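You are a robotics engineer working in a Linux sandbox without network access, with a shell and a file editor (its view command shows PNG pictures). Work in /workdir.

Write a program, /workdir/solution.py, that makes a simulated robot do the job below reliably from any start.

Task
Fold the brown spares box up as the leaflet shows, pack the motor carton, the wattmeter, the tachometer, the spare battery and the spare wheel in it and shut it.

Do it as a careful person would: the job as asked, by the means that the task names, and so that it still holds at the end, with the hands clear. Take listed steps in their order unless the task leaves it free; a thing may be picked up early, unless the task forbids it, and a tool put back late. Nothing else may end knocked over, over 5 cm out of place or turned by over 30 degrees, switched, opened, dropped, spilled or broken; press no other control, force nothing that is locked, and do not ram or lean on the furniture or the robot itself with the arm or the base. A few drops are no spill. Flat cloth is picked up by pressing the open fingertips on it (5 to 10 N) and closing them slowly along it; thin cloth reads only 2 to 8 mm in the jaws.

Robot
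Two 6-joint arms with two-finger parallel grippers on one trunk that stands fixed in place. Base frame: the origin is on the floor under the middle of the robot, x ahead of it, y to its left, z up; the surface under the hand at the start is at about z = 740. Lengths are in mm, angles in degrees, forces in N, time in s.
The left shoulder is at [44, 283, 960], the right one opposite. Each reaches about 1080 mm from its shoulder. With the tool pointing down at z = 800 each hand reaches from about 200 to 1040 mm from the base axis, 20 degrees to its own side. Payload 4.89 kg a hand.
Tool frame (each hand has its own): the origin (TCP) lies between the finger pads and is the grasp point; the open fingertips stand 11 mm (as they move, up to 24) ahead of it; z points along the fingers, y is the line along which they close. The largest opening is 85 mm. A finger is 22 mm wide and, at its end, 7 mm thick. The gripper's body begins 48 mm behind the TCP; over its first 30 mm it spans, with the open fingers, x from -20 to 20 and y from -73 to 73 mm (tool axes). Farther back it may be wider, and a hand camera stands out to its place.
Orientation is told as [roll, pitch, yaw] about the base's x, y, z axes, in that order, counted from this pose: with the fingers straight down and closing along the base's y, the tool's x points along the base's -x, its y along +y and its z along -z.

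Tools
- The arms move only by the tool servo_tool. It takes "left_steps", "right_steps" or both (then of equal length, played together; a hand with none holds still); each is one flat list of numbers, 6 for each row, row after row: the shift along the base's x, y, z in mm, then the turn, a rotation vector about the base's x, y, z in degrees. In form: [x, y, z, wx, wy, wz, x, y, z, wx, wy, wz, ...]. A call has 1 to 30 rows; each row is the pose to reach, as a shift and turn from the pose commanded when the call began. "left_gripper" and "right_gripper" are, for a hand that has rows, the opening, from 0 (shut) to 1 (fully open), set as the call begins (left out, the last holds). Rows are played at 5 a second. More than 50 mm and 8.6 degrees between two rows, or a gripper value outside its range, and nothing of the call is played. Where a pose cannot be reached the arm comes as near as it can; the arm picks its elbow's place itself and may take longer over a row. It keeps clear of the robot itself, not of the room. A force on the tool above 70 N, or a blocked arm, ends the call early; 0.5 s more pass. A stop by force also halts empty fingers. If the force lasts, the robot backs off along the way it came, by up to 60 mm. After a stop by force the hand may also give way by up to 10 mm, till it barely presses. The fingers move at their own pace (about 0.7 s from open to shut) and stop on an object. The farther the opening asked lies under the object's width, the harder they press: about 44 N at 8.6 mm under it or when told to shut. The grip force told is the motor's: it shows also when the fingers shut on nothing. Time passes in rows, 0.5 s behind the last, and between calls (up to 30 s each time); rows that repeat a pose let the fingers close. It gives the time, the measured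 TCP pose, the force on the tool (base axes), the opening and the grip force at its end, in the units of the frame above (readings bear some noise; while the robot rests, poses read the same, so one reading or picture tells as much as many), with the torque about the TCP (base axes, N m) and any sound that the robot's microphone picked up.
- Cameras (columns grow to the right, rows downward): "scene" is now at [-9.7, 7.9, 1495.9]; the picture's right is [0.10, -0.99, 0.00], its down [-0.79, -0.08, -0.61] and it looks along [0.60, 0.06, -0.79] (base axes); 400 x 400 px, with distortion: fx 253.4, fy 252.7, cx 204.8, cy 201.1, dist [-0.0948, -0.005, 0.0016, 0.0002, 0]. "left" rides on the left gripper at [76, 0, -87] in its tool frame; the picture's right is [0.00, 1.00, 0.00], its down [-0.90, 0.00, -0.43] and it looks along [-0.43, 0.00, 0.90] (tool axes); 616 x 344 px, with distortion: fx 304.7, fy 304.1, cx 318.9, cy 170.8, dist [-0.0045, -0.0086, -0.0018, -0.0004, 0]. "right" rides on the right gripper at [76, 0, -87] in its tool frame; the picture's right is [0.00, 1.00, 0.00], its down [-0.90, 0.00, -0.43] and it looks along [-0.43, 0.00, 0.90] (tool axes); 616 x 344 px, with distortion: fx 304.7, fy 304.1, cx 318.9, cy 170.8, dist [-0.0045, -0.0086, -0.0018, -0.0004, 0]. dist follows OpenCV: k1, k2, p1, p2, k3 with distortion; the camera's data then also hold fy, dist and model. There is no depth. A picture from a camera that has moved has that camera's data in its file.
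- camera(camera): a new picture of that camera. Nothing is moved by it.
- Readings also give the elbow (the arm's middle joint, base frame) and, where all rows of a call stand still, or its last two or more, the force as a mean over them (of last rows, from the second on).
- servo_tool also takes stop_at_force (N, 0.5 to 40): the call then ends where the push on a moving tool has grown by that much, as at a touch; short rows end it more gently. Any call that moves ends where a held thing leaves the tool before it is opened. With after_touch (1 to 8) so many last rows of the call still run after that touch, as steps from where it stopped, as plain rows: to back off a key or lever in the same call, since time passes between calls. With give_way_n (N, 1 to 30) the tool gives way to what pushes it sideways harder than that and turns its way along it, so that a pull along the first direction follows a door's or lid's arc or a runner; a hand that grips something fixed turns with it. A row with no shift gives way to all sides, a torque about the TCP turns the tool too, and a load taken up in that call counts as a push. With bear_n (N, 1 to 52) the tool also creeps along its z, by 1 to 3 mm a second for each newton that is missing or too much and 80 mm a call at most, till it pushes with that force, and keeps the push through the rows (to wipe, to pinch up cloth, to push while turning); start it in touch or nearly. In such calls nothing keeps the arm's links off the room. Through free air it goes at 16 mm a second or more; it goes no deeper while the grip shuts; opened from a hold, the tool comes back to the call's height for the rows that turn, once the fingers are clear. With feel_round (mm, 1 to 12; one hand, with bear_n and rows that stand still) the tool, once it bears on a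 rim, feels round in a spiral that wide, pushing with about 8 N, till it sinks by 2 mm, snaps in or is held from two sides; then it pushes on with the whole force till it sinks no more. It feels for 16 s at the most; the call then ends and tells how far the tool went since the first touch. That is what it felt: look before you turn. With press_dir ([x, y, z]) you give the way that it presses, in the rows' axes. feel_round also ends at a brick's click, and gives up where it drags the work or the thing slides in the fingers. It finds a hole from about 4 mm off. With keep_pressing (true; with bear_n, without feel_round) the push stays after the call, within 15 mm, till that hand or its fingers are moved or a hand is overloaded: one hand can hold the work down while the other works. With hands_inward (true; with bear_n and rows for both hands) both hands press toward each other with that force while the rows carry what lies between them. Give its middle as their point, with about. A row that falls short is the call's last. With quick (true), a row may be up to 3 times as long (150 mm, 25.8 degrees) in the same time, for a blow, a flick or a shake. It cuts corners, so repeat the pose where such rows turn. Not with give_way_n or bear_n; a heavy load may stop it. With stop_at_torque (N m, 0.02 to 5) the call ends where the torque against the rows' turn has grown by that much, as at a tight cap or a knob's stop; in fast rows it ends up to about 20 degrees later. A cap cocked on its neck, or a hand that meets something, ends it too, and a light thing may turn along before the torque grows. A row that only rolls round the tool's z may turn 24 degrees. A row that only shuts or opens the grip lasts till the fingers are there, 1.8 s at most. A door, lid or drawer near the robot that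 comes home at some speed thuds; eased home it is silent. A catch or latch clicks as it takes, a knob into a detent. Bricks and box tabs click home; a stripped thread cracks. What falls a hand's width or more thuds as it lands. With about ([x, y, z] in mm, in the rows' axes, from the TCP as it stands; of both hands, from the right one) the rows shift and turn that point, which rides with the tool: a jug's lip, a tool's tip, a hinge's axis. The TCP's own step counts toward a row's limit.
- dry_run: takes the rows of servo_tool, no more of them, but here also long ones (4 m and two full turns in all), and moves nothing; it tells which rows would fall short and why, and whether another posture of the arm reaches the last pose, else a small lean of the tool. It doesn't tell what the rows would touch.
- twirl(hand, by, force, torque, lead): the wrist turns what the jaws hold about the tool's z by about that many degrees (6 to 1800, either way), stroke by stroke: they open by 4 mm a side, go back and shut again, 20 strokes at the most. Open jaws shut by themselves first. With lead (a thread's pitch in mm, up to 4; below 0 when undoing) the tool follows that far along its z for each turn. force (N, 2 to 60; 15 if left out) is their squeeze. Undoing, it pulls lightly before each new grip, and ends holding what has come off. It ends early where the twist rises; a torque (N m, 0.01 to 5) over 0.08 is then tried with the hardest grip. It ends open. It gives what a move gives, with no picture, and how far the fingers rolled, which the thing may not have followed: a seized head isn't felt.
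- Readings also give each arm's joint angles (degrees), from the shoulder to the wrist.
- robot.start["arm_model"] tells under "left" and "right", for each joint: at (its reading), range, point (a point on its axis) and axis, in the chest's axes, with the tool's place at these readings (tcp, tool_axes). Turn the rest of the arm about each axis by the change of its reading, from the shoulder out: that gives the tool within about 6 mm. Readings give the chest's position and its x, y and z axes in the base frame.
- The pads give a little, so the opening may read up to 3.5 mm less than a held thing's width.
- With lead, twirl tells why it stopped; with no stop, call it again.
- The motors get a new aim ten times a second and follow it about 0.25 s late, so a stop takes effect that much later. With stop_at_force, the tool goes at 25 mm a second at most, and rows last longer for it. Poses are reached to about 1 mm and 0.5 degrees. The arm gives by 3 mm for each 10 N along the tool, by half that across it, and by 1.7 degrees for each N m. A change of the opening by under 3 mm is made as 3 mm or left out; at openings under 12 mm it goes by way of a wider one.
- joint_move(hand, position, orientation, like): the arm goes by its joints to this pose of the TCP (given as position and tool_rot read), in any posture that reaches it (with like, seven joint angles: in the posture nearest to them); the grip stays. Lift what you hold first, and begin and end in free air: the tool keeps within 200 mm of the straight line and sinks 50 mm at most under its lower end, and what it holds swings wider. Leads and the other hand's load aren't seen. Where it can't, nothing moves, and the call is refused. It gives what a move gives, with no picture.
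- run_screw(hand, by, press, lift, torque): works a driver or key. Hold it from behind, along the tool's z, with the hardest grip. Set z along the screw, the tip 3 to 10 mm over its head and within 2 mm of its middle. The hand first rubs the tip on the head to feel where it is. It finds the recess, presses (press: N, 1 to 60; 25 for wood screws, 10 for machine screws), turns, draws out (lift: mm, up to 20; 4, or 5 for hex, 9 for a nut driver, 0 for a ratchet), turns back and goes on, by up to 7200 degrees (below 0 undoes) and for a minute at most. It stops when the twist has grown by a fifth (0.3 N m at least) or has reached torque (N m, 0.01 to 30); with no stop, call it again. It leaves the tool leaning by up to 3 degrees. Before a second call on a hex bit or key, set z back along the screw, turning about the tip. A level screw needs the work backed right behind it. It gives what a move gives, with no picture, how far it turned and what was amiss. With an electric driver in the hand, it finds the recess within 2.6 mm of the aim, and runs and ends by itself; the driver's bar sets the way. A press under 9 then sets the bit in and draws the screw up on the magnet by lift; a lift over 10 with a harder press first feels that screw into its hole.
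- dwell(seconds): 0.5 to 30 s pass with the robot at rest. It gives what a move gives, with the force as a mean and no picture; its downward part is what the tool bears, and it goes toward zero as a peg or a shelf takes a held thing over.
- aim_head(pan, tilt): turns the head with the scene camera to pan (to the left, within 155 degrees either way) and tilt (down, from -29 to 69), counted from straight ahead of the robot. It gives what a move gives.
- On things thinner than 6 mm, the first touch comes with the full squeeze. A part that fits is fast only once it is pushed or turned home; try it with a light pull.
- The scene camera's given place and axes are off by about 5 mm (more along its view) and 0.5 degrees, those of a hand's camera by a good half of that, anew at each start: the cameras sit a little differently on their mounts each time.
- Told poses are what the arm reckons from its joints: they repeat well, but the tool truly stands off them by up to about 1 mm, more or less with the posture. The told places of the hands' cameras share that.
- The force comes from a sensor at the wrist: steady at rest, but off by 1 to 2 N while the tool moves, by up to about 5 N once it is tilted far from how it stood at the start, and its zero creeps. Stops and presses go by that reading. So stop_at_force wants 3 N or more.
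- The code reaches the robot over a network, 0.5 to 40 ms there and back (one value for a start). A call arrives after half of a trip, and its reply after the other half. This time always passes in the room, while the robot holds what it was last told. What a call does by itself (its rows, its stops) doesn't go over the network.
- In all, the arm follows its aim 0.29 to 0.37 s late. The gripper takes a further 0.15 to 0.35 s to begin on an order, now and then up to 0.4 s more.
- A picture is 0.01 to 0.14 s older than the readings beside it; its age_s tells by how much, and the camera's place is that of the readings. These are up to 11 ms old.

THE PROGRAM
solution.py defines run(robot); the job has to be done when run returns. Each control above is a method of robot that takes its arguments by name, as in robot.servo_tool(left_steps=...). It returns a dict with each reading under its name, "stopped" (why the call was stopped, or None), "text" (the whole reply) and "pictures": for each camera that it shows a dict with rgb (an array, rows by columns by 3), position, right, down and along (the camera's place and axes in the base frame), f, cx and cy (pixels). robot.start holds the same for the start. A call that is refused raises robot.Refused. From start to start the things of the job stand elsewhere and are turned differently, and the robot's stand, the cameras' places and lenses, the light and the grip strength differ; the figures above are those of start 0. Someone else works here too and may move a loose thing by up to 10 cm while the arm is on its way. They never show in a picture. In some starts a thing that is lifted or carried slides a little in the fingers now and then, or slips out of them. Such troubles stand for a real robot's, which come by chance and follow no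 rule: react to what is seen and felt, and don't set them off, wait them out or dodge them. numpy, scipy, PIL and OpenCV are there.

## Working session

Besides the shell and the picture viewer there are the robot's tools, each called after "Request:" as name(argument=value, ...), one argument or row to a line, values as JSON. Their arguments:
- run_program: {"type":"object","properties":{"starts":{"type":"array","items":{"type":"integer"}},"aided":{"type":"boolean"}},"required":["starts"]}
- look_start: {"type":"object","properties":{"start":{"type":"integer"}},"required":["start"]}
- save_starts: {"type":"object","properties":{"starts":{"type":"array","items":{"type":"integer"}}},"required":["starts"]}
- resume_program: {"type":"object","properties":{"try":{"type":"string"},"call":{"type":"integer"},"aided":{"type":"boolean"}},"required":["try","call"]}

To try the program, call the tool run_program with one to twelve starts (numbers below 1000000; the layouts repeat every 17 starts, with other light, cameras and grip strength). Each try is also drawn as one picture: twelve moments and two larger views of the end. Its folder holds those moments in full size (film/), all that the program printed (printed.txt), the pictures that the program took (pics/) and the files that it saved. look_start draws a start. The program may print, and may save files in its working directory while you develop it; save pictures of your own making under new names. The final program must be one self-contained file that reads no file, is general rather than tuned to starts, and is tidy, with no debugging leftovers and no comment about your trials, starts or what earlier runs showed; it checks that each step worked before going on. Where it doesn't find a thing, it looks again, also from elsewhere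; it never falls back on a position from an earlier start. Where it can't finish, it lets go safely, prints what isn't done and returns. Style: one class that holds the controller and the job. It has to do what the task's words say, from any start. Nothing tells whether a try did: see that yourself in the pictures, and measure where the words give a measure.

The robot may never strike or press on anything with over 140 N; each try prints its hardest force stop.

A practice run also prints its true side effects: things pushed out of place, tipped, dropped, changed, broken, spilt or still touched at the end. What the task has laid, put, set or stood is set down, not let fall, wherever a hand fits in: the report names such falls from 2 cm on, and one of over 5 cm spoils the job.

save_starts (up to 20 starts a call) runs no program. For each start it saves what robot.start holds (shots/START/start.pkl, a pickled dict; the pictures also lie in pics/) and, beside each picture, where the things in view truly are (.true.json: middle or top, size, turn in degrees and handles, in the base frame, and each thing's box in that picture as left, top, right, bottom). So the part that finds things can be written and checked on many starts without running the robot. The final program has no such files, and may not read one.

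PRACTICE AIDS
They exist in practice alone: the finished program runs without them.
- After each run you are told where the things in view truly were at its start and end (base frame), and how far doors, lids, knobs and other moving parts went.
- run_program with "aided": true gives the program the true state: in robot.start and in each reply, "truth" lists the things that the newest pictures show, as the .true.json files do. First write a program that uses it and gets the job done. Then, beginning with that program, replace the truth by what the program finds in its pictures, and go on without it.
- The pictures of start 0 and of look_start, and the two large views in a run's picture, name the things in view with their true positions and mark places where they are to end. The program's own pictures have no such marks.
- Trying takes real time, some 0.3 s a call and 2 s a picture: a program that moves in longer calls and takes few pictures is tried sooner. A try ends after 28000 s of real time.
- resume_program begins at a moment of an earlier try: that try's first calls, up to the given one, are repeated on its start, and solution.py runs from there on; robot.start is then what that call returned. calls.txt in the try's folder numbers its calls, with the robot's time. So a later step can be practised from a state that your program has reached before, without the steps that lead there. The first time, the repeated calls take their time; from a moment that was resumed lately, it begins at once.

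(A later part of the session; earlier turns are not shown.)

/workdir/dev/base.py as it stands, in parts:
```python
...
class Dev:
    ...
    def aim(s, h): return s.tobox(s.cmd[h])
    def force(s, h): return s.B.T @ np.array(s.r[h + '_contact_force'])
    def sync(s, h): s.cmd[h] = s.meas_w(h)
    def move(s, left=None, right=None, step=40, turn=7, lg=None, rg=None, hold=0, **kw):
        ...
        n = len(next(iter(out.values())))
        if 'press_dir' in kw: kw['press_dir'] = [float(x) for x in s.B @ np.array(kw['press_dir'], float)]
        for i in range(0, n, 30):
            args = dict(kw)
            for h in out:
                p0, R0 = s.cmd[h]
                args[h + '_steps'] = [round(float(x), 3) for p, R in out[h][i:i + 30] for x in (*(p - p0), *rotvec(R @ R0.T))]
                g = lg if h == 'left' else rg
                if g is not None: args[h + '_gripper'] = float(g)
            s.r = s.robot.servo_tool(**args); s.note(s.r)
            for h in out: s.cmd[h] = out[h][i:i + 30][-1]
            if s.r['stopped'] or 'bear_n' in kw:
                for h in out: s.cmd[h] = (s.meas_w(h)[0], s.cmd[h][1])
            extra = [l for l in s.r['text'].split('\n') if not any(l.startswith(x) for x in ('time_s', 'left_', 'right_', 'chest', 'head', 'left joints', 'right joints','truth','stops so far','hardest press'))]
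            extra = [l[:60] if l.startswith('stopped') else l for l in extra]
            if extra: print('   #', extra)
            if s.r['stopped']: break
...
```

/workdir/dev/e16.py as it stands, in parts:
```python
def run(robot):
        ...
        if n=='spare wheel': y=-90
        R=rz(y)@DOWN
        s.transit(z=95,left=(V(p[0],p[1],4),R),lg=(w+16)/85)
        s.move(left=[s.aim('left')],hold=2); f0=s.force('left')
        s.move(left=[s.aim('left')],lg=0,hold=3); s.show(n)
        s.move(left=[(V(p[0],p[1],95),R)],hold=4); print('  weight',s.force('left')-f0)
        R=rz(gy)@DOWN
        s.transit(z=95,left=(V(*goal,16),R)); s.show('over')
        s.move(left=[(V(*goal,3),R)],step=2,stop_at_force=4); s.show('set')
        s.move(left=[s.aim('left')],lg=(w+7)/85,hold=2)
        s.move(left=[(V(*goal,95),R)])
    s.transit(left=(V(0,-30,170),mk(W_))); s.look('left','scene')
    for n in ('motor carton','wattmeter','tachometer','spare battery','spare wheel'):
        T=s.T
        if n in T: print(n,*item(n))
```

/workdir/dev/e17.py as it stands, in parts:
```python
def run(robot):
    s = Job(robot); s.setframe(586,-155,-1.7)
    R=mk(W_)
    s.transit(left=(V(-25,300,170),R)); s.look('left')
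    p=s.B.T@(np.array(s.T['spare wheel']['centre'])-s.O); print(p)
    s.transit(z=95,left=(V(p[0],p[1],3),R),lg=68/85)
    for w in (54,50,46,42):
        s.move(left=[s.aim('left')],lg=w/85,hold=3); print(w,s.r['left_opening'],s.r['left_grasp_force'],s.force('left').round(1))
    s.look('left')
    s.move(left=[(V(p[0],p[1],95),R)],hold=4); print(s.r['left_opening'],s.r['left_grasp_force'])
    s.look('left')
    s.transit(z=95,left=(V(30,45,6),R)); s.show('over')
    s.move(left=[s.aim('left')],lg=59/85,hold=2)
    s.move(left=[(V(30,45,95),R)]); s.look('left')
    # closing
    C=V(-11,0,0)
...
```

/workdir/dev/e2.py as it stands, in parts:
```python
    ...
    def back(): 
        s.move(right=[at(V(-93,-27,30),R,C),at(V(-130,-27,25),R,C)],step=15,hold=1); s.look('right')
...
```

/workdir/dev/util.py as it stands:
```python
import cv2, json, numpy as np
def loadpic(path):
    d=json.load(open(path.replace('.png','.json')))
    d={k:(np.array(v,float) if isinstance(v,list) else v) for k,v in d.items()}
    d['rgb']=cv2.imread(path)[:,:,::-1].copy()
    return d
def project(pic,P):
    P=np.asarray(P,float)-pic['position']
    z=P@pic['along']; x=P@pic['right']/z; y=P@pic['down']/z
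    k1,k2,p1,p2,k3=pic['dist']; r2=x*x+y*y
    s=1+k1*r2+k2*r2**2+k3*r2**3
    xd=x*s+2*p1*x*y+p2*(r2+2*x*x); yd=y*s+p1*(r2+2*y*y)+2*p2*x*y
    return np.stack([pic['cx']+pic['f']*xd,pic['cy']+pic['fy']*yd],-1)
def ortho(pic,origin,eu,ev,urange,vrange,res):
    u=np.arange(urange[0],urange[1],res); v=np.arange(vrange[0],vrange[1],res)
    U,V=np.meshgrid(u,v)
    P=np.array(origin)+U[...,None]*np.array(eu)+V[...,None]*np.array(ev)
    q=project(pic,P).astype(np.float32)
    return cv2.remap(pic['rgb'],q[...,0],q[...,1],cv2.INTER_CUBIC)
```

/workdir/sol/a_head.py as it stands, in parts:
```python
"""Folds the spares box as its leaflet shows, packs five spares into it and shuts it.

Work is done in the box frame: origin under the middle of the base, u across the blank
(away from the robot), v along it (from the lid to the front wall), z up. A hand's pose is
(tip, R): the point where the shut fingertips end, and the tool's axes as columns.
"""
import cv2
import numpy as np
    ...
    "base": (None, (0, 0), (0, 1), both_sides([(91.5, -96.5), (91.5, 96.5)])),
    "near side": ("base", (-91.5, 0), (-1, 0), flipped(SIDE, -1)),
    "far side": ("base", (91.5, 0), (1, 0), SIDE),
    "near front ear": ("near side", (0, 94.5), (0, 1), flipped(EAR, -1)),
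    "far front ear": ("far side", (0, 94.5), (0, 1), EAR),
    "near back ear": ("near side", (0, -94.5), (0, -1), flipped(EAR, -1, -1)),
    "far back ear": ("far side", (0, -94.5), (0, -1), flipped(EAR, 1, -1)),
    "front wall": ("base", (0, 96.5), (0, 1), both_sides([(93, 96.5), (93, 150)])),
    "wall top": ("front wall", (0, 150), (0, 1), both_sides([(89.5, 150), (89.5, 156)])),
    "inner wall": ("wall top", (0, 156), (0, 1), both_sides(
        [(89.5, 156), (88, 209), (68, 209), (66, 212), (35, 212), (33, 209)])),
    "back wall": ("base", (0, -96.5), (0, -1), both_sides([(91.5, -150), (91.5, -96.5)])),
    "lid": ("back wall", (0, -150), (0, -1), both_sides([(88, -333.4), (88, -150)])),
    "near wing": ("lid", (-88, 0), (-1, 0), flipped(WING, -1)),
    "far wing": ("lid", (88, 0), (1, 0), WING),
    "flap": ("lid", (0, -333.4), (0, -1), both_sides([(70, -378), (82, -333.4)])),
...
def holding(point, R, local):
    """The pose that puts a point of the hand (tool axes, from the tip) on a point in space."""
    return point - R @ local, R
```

```bash
cd /workdir && grep "  ang\|  look" runs/034_start1/printed.txt | tail -4 | cut -c1-200; grep "  ang\|  look" runs/035_start1/printed.txt | head -4 | cut -c1-200; grep "  ang\|  look" runs/016_start1/printed.txt | head -8 | cut -c1-200; python3 - <<'E'
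import pickle,glob,cv2,numpy as np,json
for s in (0,4,16):
    d=pickle.load(open(f'shots/{s}/start.pkl','rb')); print(s,d['left_position'],d['right_position'],d['left_tool_rot'],d['right_tool_rot'],d['chest position'],d['head pan, tilt'])
ims=[]
for s in (0,4,7,13,14,16):
    fs=sorted(glob.glob(f'runs/038_start{s}/pics/*.png'))
    ims.append(cv2.imread(fs[-5])); 
cv2.imwrite('pics/a.png',np.vstack([np.hstack(ims[:3]),np.hstack(ims[3:])]))
E
```

```text
  ang  ([574.0, -150.0, 756.0], 180.0, 0) BW=0 FW=89.5 IW=92.4 LBE=84 LLW=0 LS=89.1 L=-0 LF=1 RBE=83 RLW=0 RS=89.0 WT=86.8
  look  n=21 ([574.0, -150.0, 756.0], 180.0, 0) BW=1 FW=90 IW=92 LBE=84 LFE=90 LS=89 L=2 LF=1 RBE=83 RS=89 WT=87
  look  n=24 ([574.0, -150.0, 756.0], 180.0, 0) BW=1 FW=90 IW=92 LBE=84 LFE=90 LS=89 L=2 LF=1 RBE=83 RS=89 WT=87
  look  n=28 ([575.0, -150.0, 758.0], 180.0, 1) BW=0 FW=90 IW=92 LBE=84 LLW=0 LS=89 L=0 LF=1 RBE=83 RLW=0 RS=89 WT=87
  look  n=14 ([577.0, -152.0, 757.0], 180.0, 1) BW=0 FW=90 IW=92 LLW=0 LS=89 L=0 LF=1 RBE=83 RLW=92 RS=89 WT=87
  look  n=27 ([580.0, -154.0, 757.0], 179.0, 0) BW=0 FW=90 IW=92 LLW=95 LS=89 L=0 LF=1 RBE=83 RLW=92 RS=89 WT=87
  look  n=40 ([583.0, -155.0, 757.0], 179.0, 0) BW=0 FW=90 IW=93 LLW=95 LS=89 L=0 LF=68 RBE=83 RLW=92 RS=89 WT=87
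  look  n=48 ([583.0, -155.0, 756.0], 179.0, 0) BW=0 FW=90 IW=93 LBE=84 LLW=95 LS=89 L=2 LF=66 RBE=83 RLW=92 RS=89 WT=87
  look  n=11 ([642.0, -114.0, 756.0], 180.0, 0) FW=0 IW=-0 LFE=0 LS=0 RBE=-12 RFE=-12 RS=85 WT=-0
  look  n=18 ([571.0, -149.0, 757.0], 180.0, 0) BW=-0 FW=0 IW=-0 LFE=0 RBE=-12 RFE=-12 RS=85 WT=-0
  look  n=28 ([570.0, -149.0, 756.0], 179.0, 0) FW=0 IW=-0 LBE=-9 LFE=-9 LS=84 RFE=-12 RS=85 WT=-0
  look  n=35 ([570.0, -150.0, 756.0], 179.0, 0) BW=0 FW=-0 IW=-0 LBE=-9 LS=84 RBE=-12 RFE=83 WT=-0
  look  n=39 ([570.0, -150.0, 756.0], 179.0, 0) BW=0 FW=-0 IW=-0 LBE=-9 LFE=82 LS=80 RBE=-12 WT=0
  look  n=46 ([571.0, -150.0, 756.0], 179.0, 0) BW=0 FW=0 LBE=84 LFE=82 LS=80 RFE=83 RS=80 WT=0
  look  n=50 ([571.0, -150.0, 756.0], 179.0, 0) BW=0 FW=0 LFE=82 LS=80 RBE=83 RFE=83 RS=81 WT=0
  look  n=54 ([571.0, -150.0, 756.0], 179.0, 0) BW=0 FW=0 IW=-0 LBE=84 LS=80 RBE=83 RS=81 WT=0
0 [510.4, 231.5, 1044.0] [602.2, -212.0, 1029.2] [0.0, 0.0, -0.1] [0.0, 0.0, 0.0] [0.0, -0.2, 960.1] [5.9, 52.6]
4 [527.1, 316.5, 1039.8] [541.7, -143.9, 997.5] [0.0, 0.0, 0.0] [0.0, 0.0, -0.1] [0.1, 0.1, 959.8] [19.3, 53.7]
16 [474.3, -0.9, 1097.8] [390.3, -582.6, 1081.0] [-0.1, 0.0, 0.0] [0.0, 0.1, 0.0] [-0.1, 0.1, 959.9] [-33.4, 45.6]
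```

View /workdir/pics/a.png

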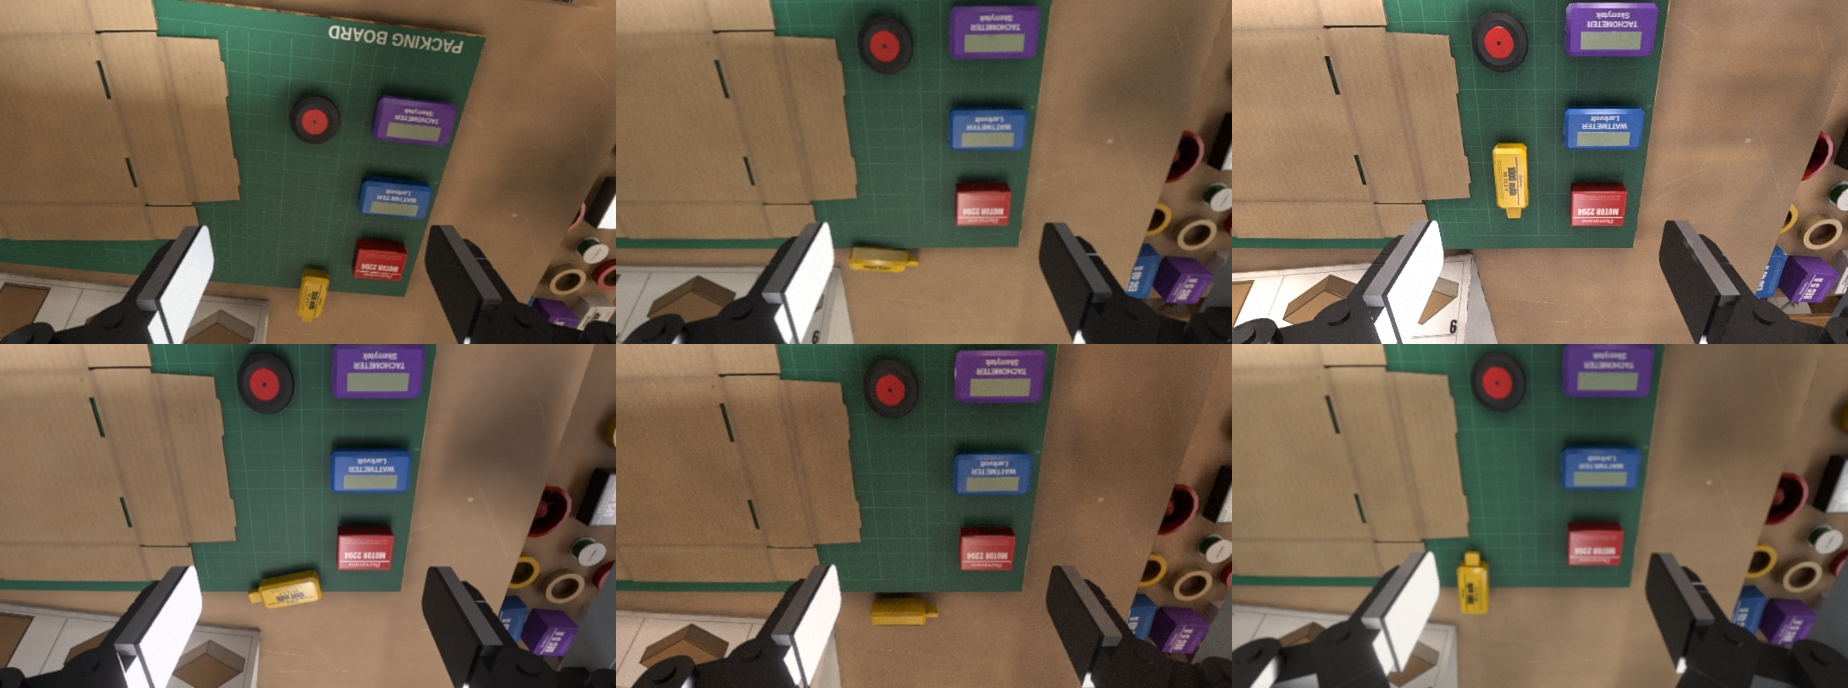

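```bash
cd /workdir && python3 - <<'E'
import glob,cv2,numpy as np,json,collections
acc=collections.defaultdict(list)
for s in range(17):
  for f in glob.glob(f'shots/{s}/pics/*left.true.json')+glob.glob(f'shots/{s}/pics/*right.true.json'):
    d=json.load(open(f)); d=d if isinstance(d,list) else d.get('things',d.get('truth'))
    im=cv2.imread(f.replace('.true.json','.png')); hsv=cv2.cvtColor(cv2.GaussianBlur(im,(0,0),0.8).astype(np.float32)/255,cv2.COLOR_BGR2HSV)
    for t in d:
        n=t['name']
        if n in ('motor carton','wattmeter','tachometer','spare battery','spare wheel','brown spares box lid','packing board'):
            l,tp,r,b=[int(x) for x in t['box']]
            p=hsv[max(tp,0):b,max(l,0):r].reshape(-1,3)
            h=(p[:,0]+30)%360-30
            rng={'motor carton':(-30,18),'spare wheel':(-30,18),'wattmeter':(190,245),'tachometer':(245,320),'spare battery':(38,75),'brown spares box lid':(15,50),'packing board':(100,190)}[n]
            m=(h>rng[0])&(h<rng[1])&(p[:,1]>.25)&(p[:,2]>.12)
            if m.sum()>100: acc[n].append(np.r_[np.percentile(h[m],[5,50,95]),np.percentile(p[m,1],[10,50,95]),np.percentile(p[m,2],[10,50,95])])
np.set_printoptions(precision=2,suppress=True,linewidth=200)
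for n,a in acc.items():
    a=np.array(a); print(n,len(a),'\n  min',a.min(0),'\n  max',a.max(0))
E
```

```text
Traceback (most recent call last):
  File "<stdin>", line 10, in <module>
KeyError: 'box'
```

```bash
cd /workdir && python3 - <<'E'
import glob,cv2,numpy as np,json,collections
acc=collections.defaultdict(list)
for s in range(17):
  for f in glob.glob(f'shots/{s}/pics/*left.true.json')+glob.glob(f'shots/{s}/pics/*right.true.json'):
    d=json.load(open(f)); d=d if isinstance(d,list) else d.get('things',d.get('truth'))
    im=cv2.imread(f.replace('.true.json','.png')); hsv=cv2.cvtColor(cv2.GaussianBlur(im,(0,0),0.8).astype(np.float32)/255,cv2.COLOR_BGR2HSV)
    for t in d:
        n=t['name']
        k=[k for k in t if 'box' in k or 'pic' in k]
        if s==0 and n=='spare battery': print(t)
        if k and n in ('motor carton','wattmeter','tachometer','spare battery','spare wheel','brown spares box lid','packing board'):
            l,tp,r,b=[int(x) for x in t[k[0]]]
            p=hsv[max(tp,0):b,max(l,0):r].reshape(-1,3)
            h=(p[:,0]+30)%360-30
            rng={'motor carton':(-30,18),'spare wheel':(-30,18),'wattmeter':(190,245),'tachometer':(245,320),'spare battery':(38,75),'brown spares box lid':(15,50),'packing board':(100,190)}[n]
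            m=(h>rng[0])&(h<rng[1])&(p[:,1]>.25)&(p[:,2]>.12)
            if m.sum()>100: acc[n].append(np.r_[np.percentile(h[m],[5,50,95]),np.percentile(p[m,1],[10,50,95]),np.percentile(p[m,2],[10,50,95])])
np.set_printoptions(precision=2,suppress=True,linewidth=200)
for n,a in acc.items():
    a=np.array(a); print(n,len(a),'\n  min',a.min(0),'\n  max',a.max(0))
E
```

```text
{'name': 'spare battery', 'centre': [807.0, 161.0, 766.0], 'size': [88.0, 34.0, 22.0], 'yaw': -4.0, 'tilt': 0, 'foot_top_z': [755.0, 777.0], 'box': [264, 260, 287, 306]}
{'name': 'spare battery', 'centre': [807.0, 161.0, 766.0], 'size': [88.0, 34.0, 22.0], 'yaw': -4.0, 'tilt': 0, 'foot_top_z': [755.0, 777.0], 'box': [558, 211, 607, 265]}
motor carton 30 
  min [-5.08 -1.61  5.71  0.29  0.43  0.69  0.13  0.16  0.19] 
  max [ 5.   10.23 15.52  0.81  0.88  0.94  0.33  0.92  1.  ]
wattmeter 29 
  min [195.   206.47 215.36   0.28   0.46   0.63   0.13   0.17   0.4 ] 
  max [205.74 218.65 226.53   0.6    0.86   0.92   0.4    0.71   0.97]
tachometer 25 
  min [248.59 258.75 265.16   0.28   0.38   0.46   0.14   0.22   0.47] 
  max [273.88 283.2  294.74   0.42   0.56   0.67   0.48   0.67   0.9 ]
spare battery 32 
  min [38.18 39.29 41.32  0.4   0.68  0.79  0.19  0.37  0.48] 
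  max [45.19 50.25 63.4   0.77  0.91  0.99  0.5   0.94  1.  ]
spare wheel 28 
  min [-7.25 -2.83 -1.43  0.31  0.49  0.53  0.22  0.55  0.67] 
  max [ 5.14  6.27 15.79  0.41  0.74  0.79  0.47  0.86  1.  ]
packing board 34 
  min [114.29 131.54 140.62   0.26   0.31   0.43   0.22   0.26   0.4 ] 
  max [156.32 160.   169.09   0.34   0.44   0.51   0.55   0.62   0.84]
brown spares box lid 14 
  min [27.17 28.89 30.    0.35  0.36  0.37  0.44  0.47  0.52] 
  max [33.49 34.62 35.51  0.46  0.48  0.49  0.64  0.68  0.73]
```

```bash
cd /workdir && cat > sol/core.py <<'E'
"""Folds the spares box as its leaflet shows, packs five spares into it and shuts it.

Work is done in the box frame: origin under the middle of the base, u across the blank
(away from the robot), v along it (from the lid to the front wall), z up. A hand's pose is
(tip, R): the point where the shut fingertips end, and the tool's axes as columns.
Lengths are in mm, angles in degrees, forces in N.
"""
import itertools

import cv2
import numpy as np
from scipy.optimize import least_squares
from scipy.spatial.distance import cdist
from scipy.spatial.transform import Rotation

U, V, Z = np.eye(3)
HANDS = ("left", "right")
OTHER = {"left": "right", "right": "left"}
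SIDE_OF = {"left": 1, "right": -1}
DOWN = np.diag([-1.0, 1.0, -1.0])
TIP = 24.0              # from the TCP to the ends of the shut fingers
PAD = 11.0              # half the width of a finger
FULL = 85.0             # widest opening
TABLE_Z = 740.0
BOARD = 15.0            # thickness of the packing board
CARD = 3.0
RIM = 55.0              # height of the finished walls


def mirrored(half):
    return half + [(-u, v) for u, v in reversed(half)]


def flipped(outline, su, sv=1):
    return [(su * u, sv * v) for u, v in outline]


SIDE = [(91.5, -94.5), (145.5, -94.5), (145.5, 94.5), (91.5, 94.5)]
EAR = [(95, 94.5), (143.7, 94.5), (143.7, 134), (133.7, 154), (95, 154)]
WING = [(88, -157), (101, -161.5), (112, -171.5), (122, -185), (133, -207), (133, -310.5), (88, -327)]
# name: (parent, point on the crease, way from the crease to the free edge, outline on the flat blank)
PANELS = {
    "base": (None, (0, 0), (0, 1), mirrored([(91.5, -96.5), (91.5, 96.5)])),
    "near side": ("base", (-91.5, 0), (-1, 0), flipped(SIDE, -1)),
    "far side": ("base", (91.5, 0), (1, 0), SIDE),
    "near front ear": ("near side", (0, 94.5), (0, 1), flipped(EAR, -1)),
    "far front ear": ("far side", (0, 94.5), (0, 1), EAR),
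    "near back ear": ("near side", (0, -94.5), (0, -1), flipped(EAR, -1, -1)),
    "far back ear": ("far side", (0, -94.5), (0, -1), flipped(EAR, 1, -1)),
    "front wall": ("base", (0, 96.5), (0, 1), mirrored([(93, 96.5), (93, 150)])),
    "wall top": ("front wall", (0, 150), (0, 1), mirrored([(89, 150), (89, 156)])),
    "inner wall": ("wall top", (0, 156), (0, 1), mirrored(
        [(89, 156), (87.3, 208.6), (68, 208.6), (66, 211.6), (35, 211.6), (33, 208.6)])),
    "back wall": ("base", (0, -96.5), (0, -1), mirrored([(91.5, -150), (91.5, -96.5)])),
    "lid": ("back wall", (0, -150), (0, -1), mirrored([(88.3, -333.8), (88.3, -150)])),
    "near wing": ("lid", (-88, 0), (-1, 0), flipped(WING, -1)),
    "far wing": ("lid", (88, 0), (1, 0), WING),
    "flap": ("lid", (0, -333.4), (0, -1), mirrored([(70.7, -378.5), (82.7, -333.4)])),
}
# name: (range of hue, least saturation, size of the coloured part, size, berth in the box, way of its length there)
SPARES = {
    "motor carton": ((-20, 16), 0.42, (60, 45, 23), (60, 45, 23), (-47, 33), 0),
    "wattmeter": ((195, 238), 0.42, (78, 42, 21), (78, 42, 21), (35, -49), 90),
    "tachometer": ((245, 305), 0.3, (78, 42, 21), (78, 42, 21), (-35, -49), 90),
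    "spare battery": ((34, 68), 0.62, (88, 34, 22), (88, 34, 22), (0, -43), 90),
    "spare wheel": ((-20, 18), 0.42, (27, 27, 17), (52, 52, 17), (30, 45), 90),
}


def vec(*a):
    return np.array(a, float)


def unit(a):
    return a / np.maximum(np.linalg.norm(a, axis=-1, keepdims=True), 1e-9)


def cos(deg):
    return np.cos(np.radians(deg))


def sin(deg):
    return np.sin(np.radians(deg))


def wrap(deg, period=360):
    return (deg + period / 2) % period - period / 2


def turn(rotvec_deg):
    return Rotation.from_rotvec(rotvec_deg, degrees=True).as_matrix()


def rotvec(R):
    return Rotation.from_matrix(R).as_rotvec(degrees=True)


def tool(twist=0.0, about_u=0.0, about_v=0.0):
    """Tool axes: pointing down with the camera on the near side, twisted about z, then leant."""
    return turn(vec(about_u, about_v, 0)) @ turn(Z * twist) @ DOWN


def tool_angles(R):
    axis = np.cross(-Z, R[:, 2])
    lean = unit(axis) * np.degrees(np.arctan2(np.linalg.norm(axis), -R[2, 2]))
    x = turn(-lean) @ R[:, 0]
    return vec(np.degrees(np.arctan2(-x[1], -x[0])), lean[0], lean[1])


def holding(point, R, local):
    """The pose that puts a point of the hand (tool axes, from the tip) on a point in space."""
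    return point - R @ local, R


def finger_end(opening):
    """Where the fingers end along the tool's z, from the tip: they draw back as they open."""
    return np.sqrt(57.5 ** 2 - (opening / 2 - 5.7) ** 2) - 57.2


class BoxPacker:
    def __init__(self, robot):
        self.robot = robot
        self.state = robot.start
        self.shoulder = {h: vec(*self.state["chest position"]) + self.state["arm_model"][h]["point"][0]
                         for h in HANDS}
        self.command = {h: self.measured(h) for h in HANDS}
        self.home = dict(self.command)
        self.pinning = None
        self.clicks = 0
        self.mount = {camera: np.zeros(6) for camera in HANDS + ("scene",)}
        self.board_z = TABLE_Z + BOARD
        self.board = None                           # middle and yaw, half extents
        self.place = vec(0, 0, 0)                   # x, y and yaw of the box frame
        self.angles = dict.fromkeys(PANELS, 0.0)    # how far each crease is folded
        self.slack = {}                             # how unsure those angles are
        self.spares = {}                            # x, y and yaw of each spare
        self.front_hand = "left"

    # ------------------------------------------------------------------ frames

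    def to_world(self, points, place=None):
        x, y, yaw = self.place if place is None else place
        return points @ turn(Z * yaw).T + vec(x, y, self.board_z)

    def to_box(self, points, place=None):
        x, y, yaw = self.place if place is None else place
        return (points - vec(x, y, self.board_z)) @ turn(Z * yaw)

    def measured(self, hand):
        R = Rotation.from_euler("xyz", self.state[hand + "_tool_rot"], degrees=True).as_matrix()
        return vec(*self.state[hand + "_position"]), R @ DOWN

    def pose_of(self, tcp, R):
        return self.to_box(tcp + TIP * R[:, 2]), turn(-Z * self.place[2]) @ R

    def tcp_of(self, tip, R):
        R = turn(Z * self.place[2]) @ R
        return self.to_world(tip) - TIP * R[:, 2], R

    def aim(self, hand):
        return self.pose_of(*self.command[hand])

    def tip(self, hand):
        return self.pose_of(*self.measured(hand))[0]

    def force(self, hand):
        return vec(*self.state[hand + "_contact_force"]) @ turn(Z * self.place[2])

    def opening(self, hand):
        return self.state[hand + "_opening"]

    def board_margin(self, points):
        """How far inside the board's edge these world points lie."""
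        middle, half = self.board
        return (half - np.abs(self.to_box(points, middle)[..., :2])).min(-1)

    # ------------------------------------------------------------------ shapes and clearances

    @staticmethod
    def panel_frames(angles):
        frames = {}
        for name, (parent, crease, out, _) in PANELS.items():
            R, t = frames.get(parent, (np.eye(3), np.zeros(3)))
            fold = turn(vec(out[1], -out[0], 0) * angles[name])
            crease = vec(*crease, CARD / 2)
            frames[name] = R @ fold, t + R @ (crease - fold @ crease)
        return frames

    def box_balls(self, **changes):
        """The raised parts of the box as small balls (u, v, z, radius)."""
        angles = dict(self.angles, **{name.replace("_", " "): a for name, a in changes.items()})
        points = []
        for name, (R, t) in self.panel_frames(angles).items():
            low, high = np.min(PANELS[name][3], 0), np.max(PANELS[name][3], 0)
            grid = [np.linspace(a, b, int((b - a) / 14) + 2) for a, b in zip(low, high)]
            points.append(np.array(list(itertools.product(*grid, [CARD / 2]))) @ R.T + t)
        points = np.concatenate(points)
        points = np.r_[points[points[:, 2] > 12], [vec(0, 0, -500)]]
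        return np.c_[points, np.full(len(points), CARD / 2)]

    def arm_shape(self, hand, tip, R, place=None):
        """Wrist centre, first wrist joint, end of the forearm, elbow, and by how much the arm is overtaxed."""
        shoulder = self.to_box(self.shoulder[hand], place)
        wrist = tip - 266 * R[..., 2]
        away = wrist - shoulder
        radius = np.hypot(away[..., 0], away[..., 1])
        bearing = np.arctan2(away[..., 1], away[..., 0]) + SIDE_OF[hand] * np.arcsin(np.minimum(134 / radius, 1))
        across = np.stack([-np.sin(bearing), np.cos(bearing), 0 * bearing], -1)
        link = unit(np.cross(R[..., 2], across))
        joint = wrist - 100 * link
        forearm = joint + SIDE_OF[hand] * 127 * across
        stretch = np.linalg.norm(forearm - shoulder, axis=-1, keepdims=True)
        along = unit(forearm - shoulder)
        rise = np.sqrt(np.maximum(408 ** 2 - (stretch / 2) ** 2, 0))
        elbow = shoulder + along * stretch * 0.52 + np.cross(along, across) * rise
        roll = np.degrees(np.arccos(np.clip(-(R[..., 0] * link).sum(-1), -1, 1)))
        strain = np.maximum.reduce([stretch[..., 0] - 800, 260 - radius, 3 * (roll - 160)])
        return wrist, joint, forearm, elbow, strain

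    def strain(self, hand, poses, place=None):
        tips, axes = map(np.array, zip(*poses))
        return self.arm_shape(hand, tips, axes, place)[-1].max()

    def hand_balls(self, hand, poses, opening):
        """The gripper, its camera and the wrist at these poses as balls (u, v, z, radius)."""
        w = opening / 2
        fingers = [(0, w + 2, -12, 12), (0, w + 2, -30, 13), (0, 0.9 * w + 12, -52, 16),
                   (0, 0.5 * w + 30, -68, 19), (0, 0.15 * w + 43, -88, 25)]
        local = np.array(fingers + [(x, -y, z, r) for x, y, z, r in fingers] + [
            (0, 0, -90, 25), (0, 0, -130, 40), (0, 0, -170, 42), (0, 0, -210, 45),
            (78, 0, -126, 29), (48, 0, -135, 22), (-36, 0, -126, 24)], float)
        tips, axes = map(np.array, zip(*poses))
        wrist, joint, forearm, elbow, _ = self.arm_shape(hand, tips, axes)
        arm = [wrist, joint, (joint + forearm) / 2] + [forearm + k * (elbow - forearm) for k in (0, 0.25, 0.5, 0.75)]
        centres = np.concatenate([tips[:, None] + local[:, :3] @ axes.transpose(0, 2, 1), np.stack(arm, 1)], 1)
        radii = np.tile(np.r_[local[:, 3], [60] * len(arm)], len(tips))
        return np.c_[centres.reshape(-1, 3), radii]

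    @staticmethod
    def gap(a, b):
        return (cdist(a[:, :3], b[:, :3]) - a[:, 3:] - b[:, 3]).min()

    # ------------------------------------------------------------------ motion

    @staticmethod
    def between(poses, step, spin):
        marks = [np.r_[tip, tool_angles(R)] for tip, R in poses]
        rows = []
        for a, b in zip(marks, marks[1:]):
            d = b - a
            count = max(1, np.linalg.norm(d[:3]) / step, (abs(d[3]) + np.linalg.norm(d[4:])) / spin)
            rows += list(np.linspace(a, b, int(np.ceil(count - 1e-6)) + 1)[1:])
        return [(row[:3], tool(*row[3:])) for row in rows]

    def move(self, hand, path, opening=None, step=40, spin=8, hold=0, **options):
        """Runs the hand through these poses. Tells whether a touch or a lost hold ended it early."""
        rows = [self.tcp_of(*pose) for pose in self.between([self.aim(hand)] + path, step, spin)]
        rows += rows[-1:] * hold
        if opening is not None:
            options[hand + "_gripper"] = float(np.clip(opening / FULL, 0, 1))
        while rows:
            p0, R0 = self.command[hand]
            steps = []
            while rows and len(steps) < 30 and (not steps or np.linalg.norm(steps[-1][3:]) < 160):
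                p, R = self.command[hand] = rows.pop(0)
                steps.append(np.r_[p - p0, rotvec(R @ R0.T)])
            self.state = self.robot.servo_tool(**{hand + "_steps": np.round(steps, 3).ravel().tolist()}, **options)
            self.clicks += (self.state.get("heard") or "").count("click")
            stopped = self.state["stopped"]
            if stopped or "bear_n" in options:
                self.take_stock(hand)
            if stopped and ("stop_at_force" in options or "left the tool" in stopped):
                return True
            if stopped:
                raise RuntimeError(f"the {hand} hand was {stopped}")
        return False

    def take_stock(self, hand):
        """Counts further moves from where the hand truly stands."""
        (p, R), told = self.measured(hand), self.command[hand][1]
        self.command[hand] = p, told if np.linalg.norm(rotvec(R @ told.T)) < 2.5 else R

    def stay(self, hand, opening=None, hold=3, **options):
        return self.move(hand, [self.aim(hand)], opening, hold=hold, **options)

    def shift(self, hand, by, opening=None):
        """Steps clear of what the hand has touched."""
        tip, R = self.aim(hand)
        self.move(hand, [(tip + by, R)], opening, hold=1)
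        self.command[hand] = self.measured(hand)

    def route(self, hand, pose, opening, height):
        """Up, across and down, as low as clears the box."""
        (a, Ra), (b, Rb) = self.aim(hand), pose
        box = self.box_balls()
        for z in np.arange(height, 330, 30):
            path = [(vec(*a[:2], max(a[2], z)), Ra), (vec(*b[:2], max(b[2], z)), Rb)]
            if self.gap(self.hand_balls(hand, self.between(path, 25, 15), opening), box) > 8:
                break
        return path + [pose]

    def travel(self, hand, pose, opening=None, height=85):
        """A move through free air, with the other hand sent out of the way if need be."""
        width = self.opening(hand) if opening is None else opening
        path = self.route(hand, pose, max(width, self.opening(hand)), height)
        self.make_room(hand, self.between([self.aim(hand)] + path, 40, 20), width)
        if self.move(hand, path, opening, step=45, hold=2):
            return True
        if np.linalg.norm(self.tip(hand) - pose[0]) > 8:
            self.command[hand] = self.measured(hand)
            raise RuntimeError(f"the {hand} hand fell short of its goal")
        self.take_stock(hand)
        return False

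    def make_room(self, hand, poses, opening):
        other = OTHER[hand]
        needed = self.hand_balls(hand, poses, opening)

        def room(pose):
            return self.gap(needed, self.hand_balls(other, [pose], self.opening(other)))

        if self.pinning:
            if room(self.aim(other)) < 0:
                raise RuntimeError("the hands would meet")
        elif room(self.aim(other)) < 30:
            home = self.pose_of(*self.home[other])
            parks = [(vec(-60, SIDE_OF[other] * v, 170), DOWN) for v in (260, 340, 420, 520)]
            parks += [(self.to_box(self.shoulder[other] + vec(x, 0, 60)), home[1]) for x in (450, 330)]
            parks = [pose for pose in parks if self.strain(other, [pose]) <= 0]
            park = max(parks, key=lambda pose: min(room(pose), 70))
            self.move(other, self.route(other, park, self.opening(other), 120), step=45, hold=1)
            self.command[other] = self.measured(other)

    def plan_pin(self, hand, spot, region, work, box, lean=20):
        """A pose near this spot from which the hand can hold the card down clear of the other hand's work."""
        (u0, u1), (v0, v1) = region
        spots = [spot] + [vec(u, v, spot[2]) for u in np.linspace(u0, u1, 5) for v in np.linspace(v0, v1, 5)]
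        options = []
        for tilt, swing, twist in itertools.product((lean, 10, 30, 40, 50), range(-135, 136, 15), (0, 90, -90, 45, -45)):
            axis = turn(Z * swing) @ U * -SIDE_OF[hand]
            R = tool(twist, *(axis * tilt)[:2])
            rest = PAD * abs(R[2, 0]) + 7 * abs(R[2, 1])
            awkward = abs(tilt - lean) / 8 + abs(swing) / 45 + abs(twist) / 60
            options += [(awkward + np.linalg.norm(p - spot) / 20, p + Z * rest, R) for p in spots]
        costs, tips, axes = map(np.array, zip(*options))
        strains = self.arm_shape(hand, tips, axes)[-1]
        costs += np.maximum(strains + 20, 0) / 10
        best, least = None, np.inf
        for i in np.argsort(costs):
            if costs[i] >= least:
                break
            if strains[i] > 8:
                continue
            balls = self.hand_balls(hand, [(tips[i], axes[i]), (tips[i] + 60 * Z, axes[i])], 0)
            high = balls[balls[:, 3] > 15]
            clear = min(self.gap(balls, work) - 6, self.gap(balls, box), (high[:, 2] - high[:, 3]).min() - spot[2] - 4)
            cost = costs[i] + max(10 - clear, 0) / 2
            if clear > 1 and cost < least:
                best, least = (tips[i], axes[i]), cost
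        if best is None:
            raise RuntimeError("there is no room to hold the card down")
        return best

    def pin(self, hand, pose, force):
        """Holds the card down with the shut fingers till unpin."""
        tip, R = pose
        self.pinning = hand
        self.travel(hand, (tip + 7 * Z, R), 0)
        self.stay(hand, hold=5, bear_n=force, keep_pressing=True, press_dir=[0, 0, -1])
        if self.force(hand)[2] < force / 2 or abs(self.tip(hand)[2] - tip[2]) > 8:
            raise RuntimeError("the holding hand did not come to rest on the card")

    def unpin(self):
        if self.pinning:
            hand, self.pinning = self.pinning, None
            self.shift(hand, 95 * Z)

    # ------------------------------------------------------------------ pictures

    def picture(self, camera, reply=None):
        pic = dict((reply or self.robot.camera(camera=camera))["pictures"][camera], camera=camera)
        rgb = cv2.GaussianBlur(pic["rgb"].astype(np.float32), (0, 0), 0.7)
        r, g, b = cv2.split(rgb)
        pic["red"] = r
        pic["hsv"] = cv2.cvtColor(rgb / 255, cv2.COLOR_RGB2HSV)
        pic["green"] = ((g > 1.15 * r + 3) & (g > 0.95 * b)).astype(np.float32)
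        pic["card"] = ((r > 0.98 * g) & (r < 1.6 * g) & (g > 1.08 * b) & (b > 0.3 * r) & (r > 40)).astype(np.float32)
        return pic

    def picture_from(self, hand, tip, twist=0):
        self.travel(hand, (tip, tool(twist)), FULL)
        return self.picture(hand)

    def camera_pose(self, pic, mounts=None):
        mount = (mounts or self.mount)[pic["camera"]]
        axes = np.column_stack([pic["right"], pic["down"], pic["along"]])
        return pic["position"] + axes @ mount[:3], axes @ turn(mount[3:])

    def project(self, pic, points, mounts=None):
        eye, axes = self.camera_pose(pic, mounts)
        p = (points - eye) @ axes
        depth = np.maximum(p[..., 2], 1.0)
        x, y = p[..., 0] / depth, p[..., 1] / depth
        k1, k2, p1, p2, k3 = pic["dist"]
        r2 = np.minimum(x * x + y * y, 2.0)
        s = 1 + r2 * (k1 + r2 * (k2 + r2 * k3))
        return np.stack([pic["cx"] + pic["f"] * (x * s + 2 * p1 * x * y + p2 * (r2 + 2 * x * x)),
                         pic["cy"] + pic["fy"] * (y * s + 2 * p2 * x * y + p1 * (r2 + 2 * y * y))], -1)

    def onto_plane(self, pic, pixels, z):
        lens = np.array([[pic["f"], 0, pic["cx"]], [0, pic["fy"], pic["cy"]], [0, 0, 1]])
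        flat = cv2.undistortPoints(pixels.reshape(-1, 1, 2).astype(float), lens, np.array(pic["dist"], float))
        eye, axes = self.camera_pose(pic)
        rays = np.c_[flat[:, 0], np.ones(len(flat))] @ axes.T
        return eye + rays * ((z - eye[2]) / np.minimum(rays[:, 2], -0.01))[:, None]

    @staticmethod
    def sample(image, pixels):
        q = np.clip(pixels, -9, 9999).astype(np.float32).reshape(-1, pixels.shape[-2], 2)
        return cv2.remap(image, q, None, cv2.INTER_LINEAR).reshape(pixels.shape[:-1])

    def top_view(self, pics, xs, ys):
        """Maps of card and of green board, seen from above; rows follow x."""
        grid = np.stack(np.meshgrid(xs, ys, [self.board_z], indexing="ij"), -1)[:, :, 0]
        pixels = [self.project(pic, grid) for pic in pics]
        return [np.max([self.sample(pic[kind], q) for pic, q in zip(pics, pixels)], 0) for kind in ("card", "green")]

    def match_blank(self, pics):
        """The likeliest place of the flat blank anywhere before the robot, and a score up to 2."""
        cell, half = 6.0, 72
        xs, ys = np.arange(-400, 1600, cell), np.arange(-1500, 1500, cell)
        card, green = self.top_view(pics, xs, ys)
        best = -np.inf, None
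        for yaw in np.arange(-80, 81, 2.5):
            shape = np.zeros((2 * half + 1,) * 2, np.float32)
            for *_, corners in PANELS.values():
                corners = np.array(corners) @ turn(Z * yaw)[:2, :2].T / cell + half
                cv2.fillPoly(shape, [np.round(corners[:, ::-1]).astype(np.int32)], 1.0)
            ring = cv2.dilate(shape, cv2.getStructuringElement(cv2.MORPH_ELLIPSE, (9, 9))) - shape
            scores = cv2.matchTemplate(card * (1 - green) - green, shape / shape.sum() - ring / ring.sum(), cv2.TM_CCORR)
            _, score, _, (j, i) = cv2.minMaxLoc(scores)
            best = max(best, (score, (xs[i + half], ys[j + half], yaw)))
        return best[0], vec(*best[1])

    def measure_board(self, pics):
        xs, ys = (np.arange(c - 700, c + 700, 2.0) for c in self.place[:2])
        green = (self.top_view(pics, xs, ys)[1] > 0.5).astype(np.uint8)
        green = cv2.morphologyEx(green, cv2.MORPH_OPEN, np.ones((3, 3)))
        count, labels = cv2.connectedComponents(cv2.dilate(green, np.ones((15, 15))))
        i, j = np.nonzero(green & (labels == np.bincount(labels[green > 0], minlength=count).argmax()))
        middle, size, yaw = cv2.minAreaRect(np.c_[xs[i], ys[j]].astype(np.float32))
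        yaw = self.place[2] + wrap(yaw + 90 * (size[0] > size[1]) - self.place[2], 180)
        self.board = vec(*middle, yaw), np.sort(size) / 2

    def silhouette(self, pic, place, angles):
        """Points of the box's outline in a picture: their panels, places on the blank, pixels and normals."""
        cover = np.zeros(pic["red"].shape, np.float32)
        names, flat, pixels, normals = [], [], [], []
        for name, (R, t) in self.panel_frames(angles).items():
            def shown(points):
                return self.project(pic, self.to_world(points @ R.T + t, place))

            corners = np.c_[PANELS[name][3], np.zeros(len(PANELS[name][3]))]
            hull = np.clip(shown(np.r_[corners, corners + CARD * Z]), -9999, 9999)
            cv2.fillConvexPoly(cover, cv2.convexHull(np.round(hull).astype(np.int32)), 1.0)
            edges = [(a, b, int(np.linalg.norm(b - a) / 6)) for a, b in zip(corners, np.roll(corners, 1, 0))]
            points = np.concatenate([np.linspace(a, b, count + 2)[1:-1] for a, b, count in edges])
            ways = np.concatenate([np.tile(unit(b - a), (count, 1)) for a, b, count in edges])
            low, high = shown(points), shown(points + CARD * Z)
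            normal = unit(shown(points + ways) - low) @ [[0, 1], [-1, 0]]
            normal *= np.sign((((low + high) / 2 - hull.mean(0)) * normal).sum(1, keepdims=True))
            top = ((high - low) * normal).sum(1, keepdims=True) > 0
            names += [name] * len(points)
            flat.append(points + top * CARD * Z)
            pixels.append(np.where(top, high, low))
            normals.append(normal)
        flat, pixels, normals = map(np.concatenate, (flat, pixels, normals))
        beyond = pixels[:, None] + normals[:, None] * vec(2, 3, 4)[:, None]
        keep = ((pixels > 4).all(1) & (pixels < vec(*cover.shape[::-1]) - 5).all(1)
                & (self.sample(cover, beyond).max(1) < 0.5))
        return np.array(names)[keep], flat[keep], pixels[keep], normals[keep]

    def folded(self, names, flat, angles):
        points = flat.copy()
        for name, (R, t) in self.panel_frames(angles).items():
            points[names == name] = flat[names == name] @ R.T + t
        return points

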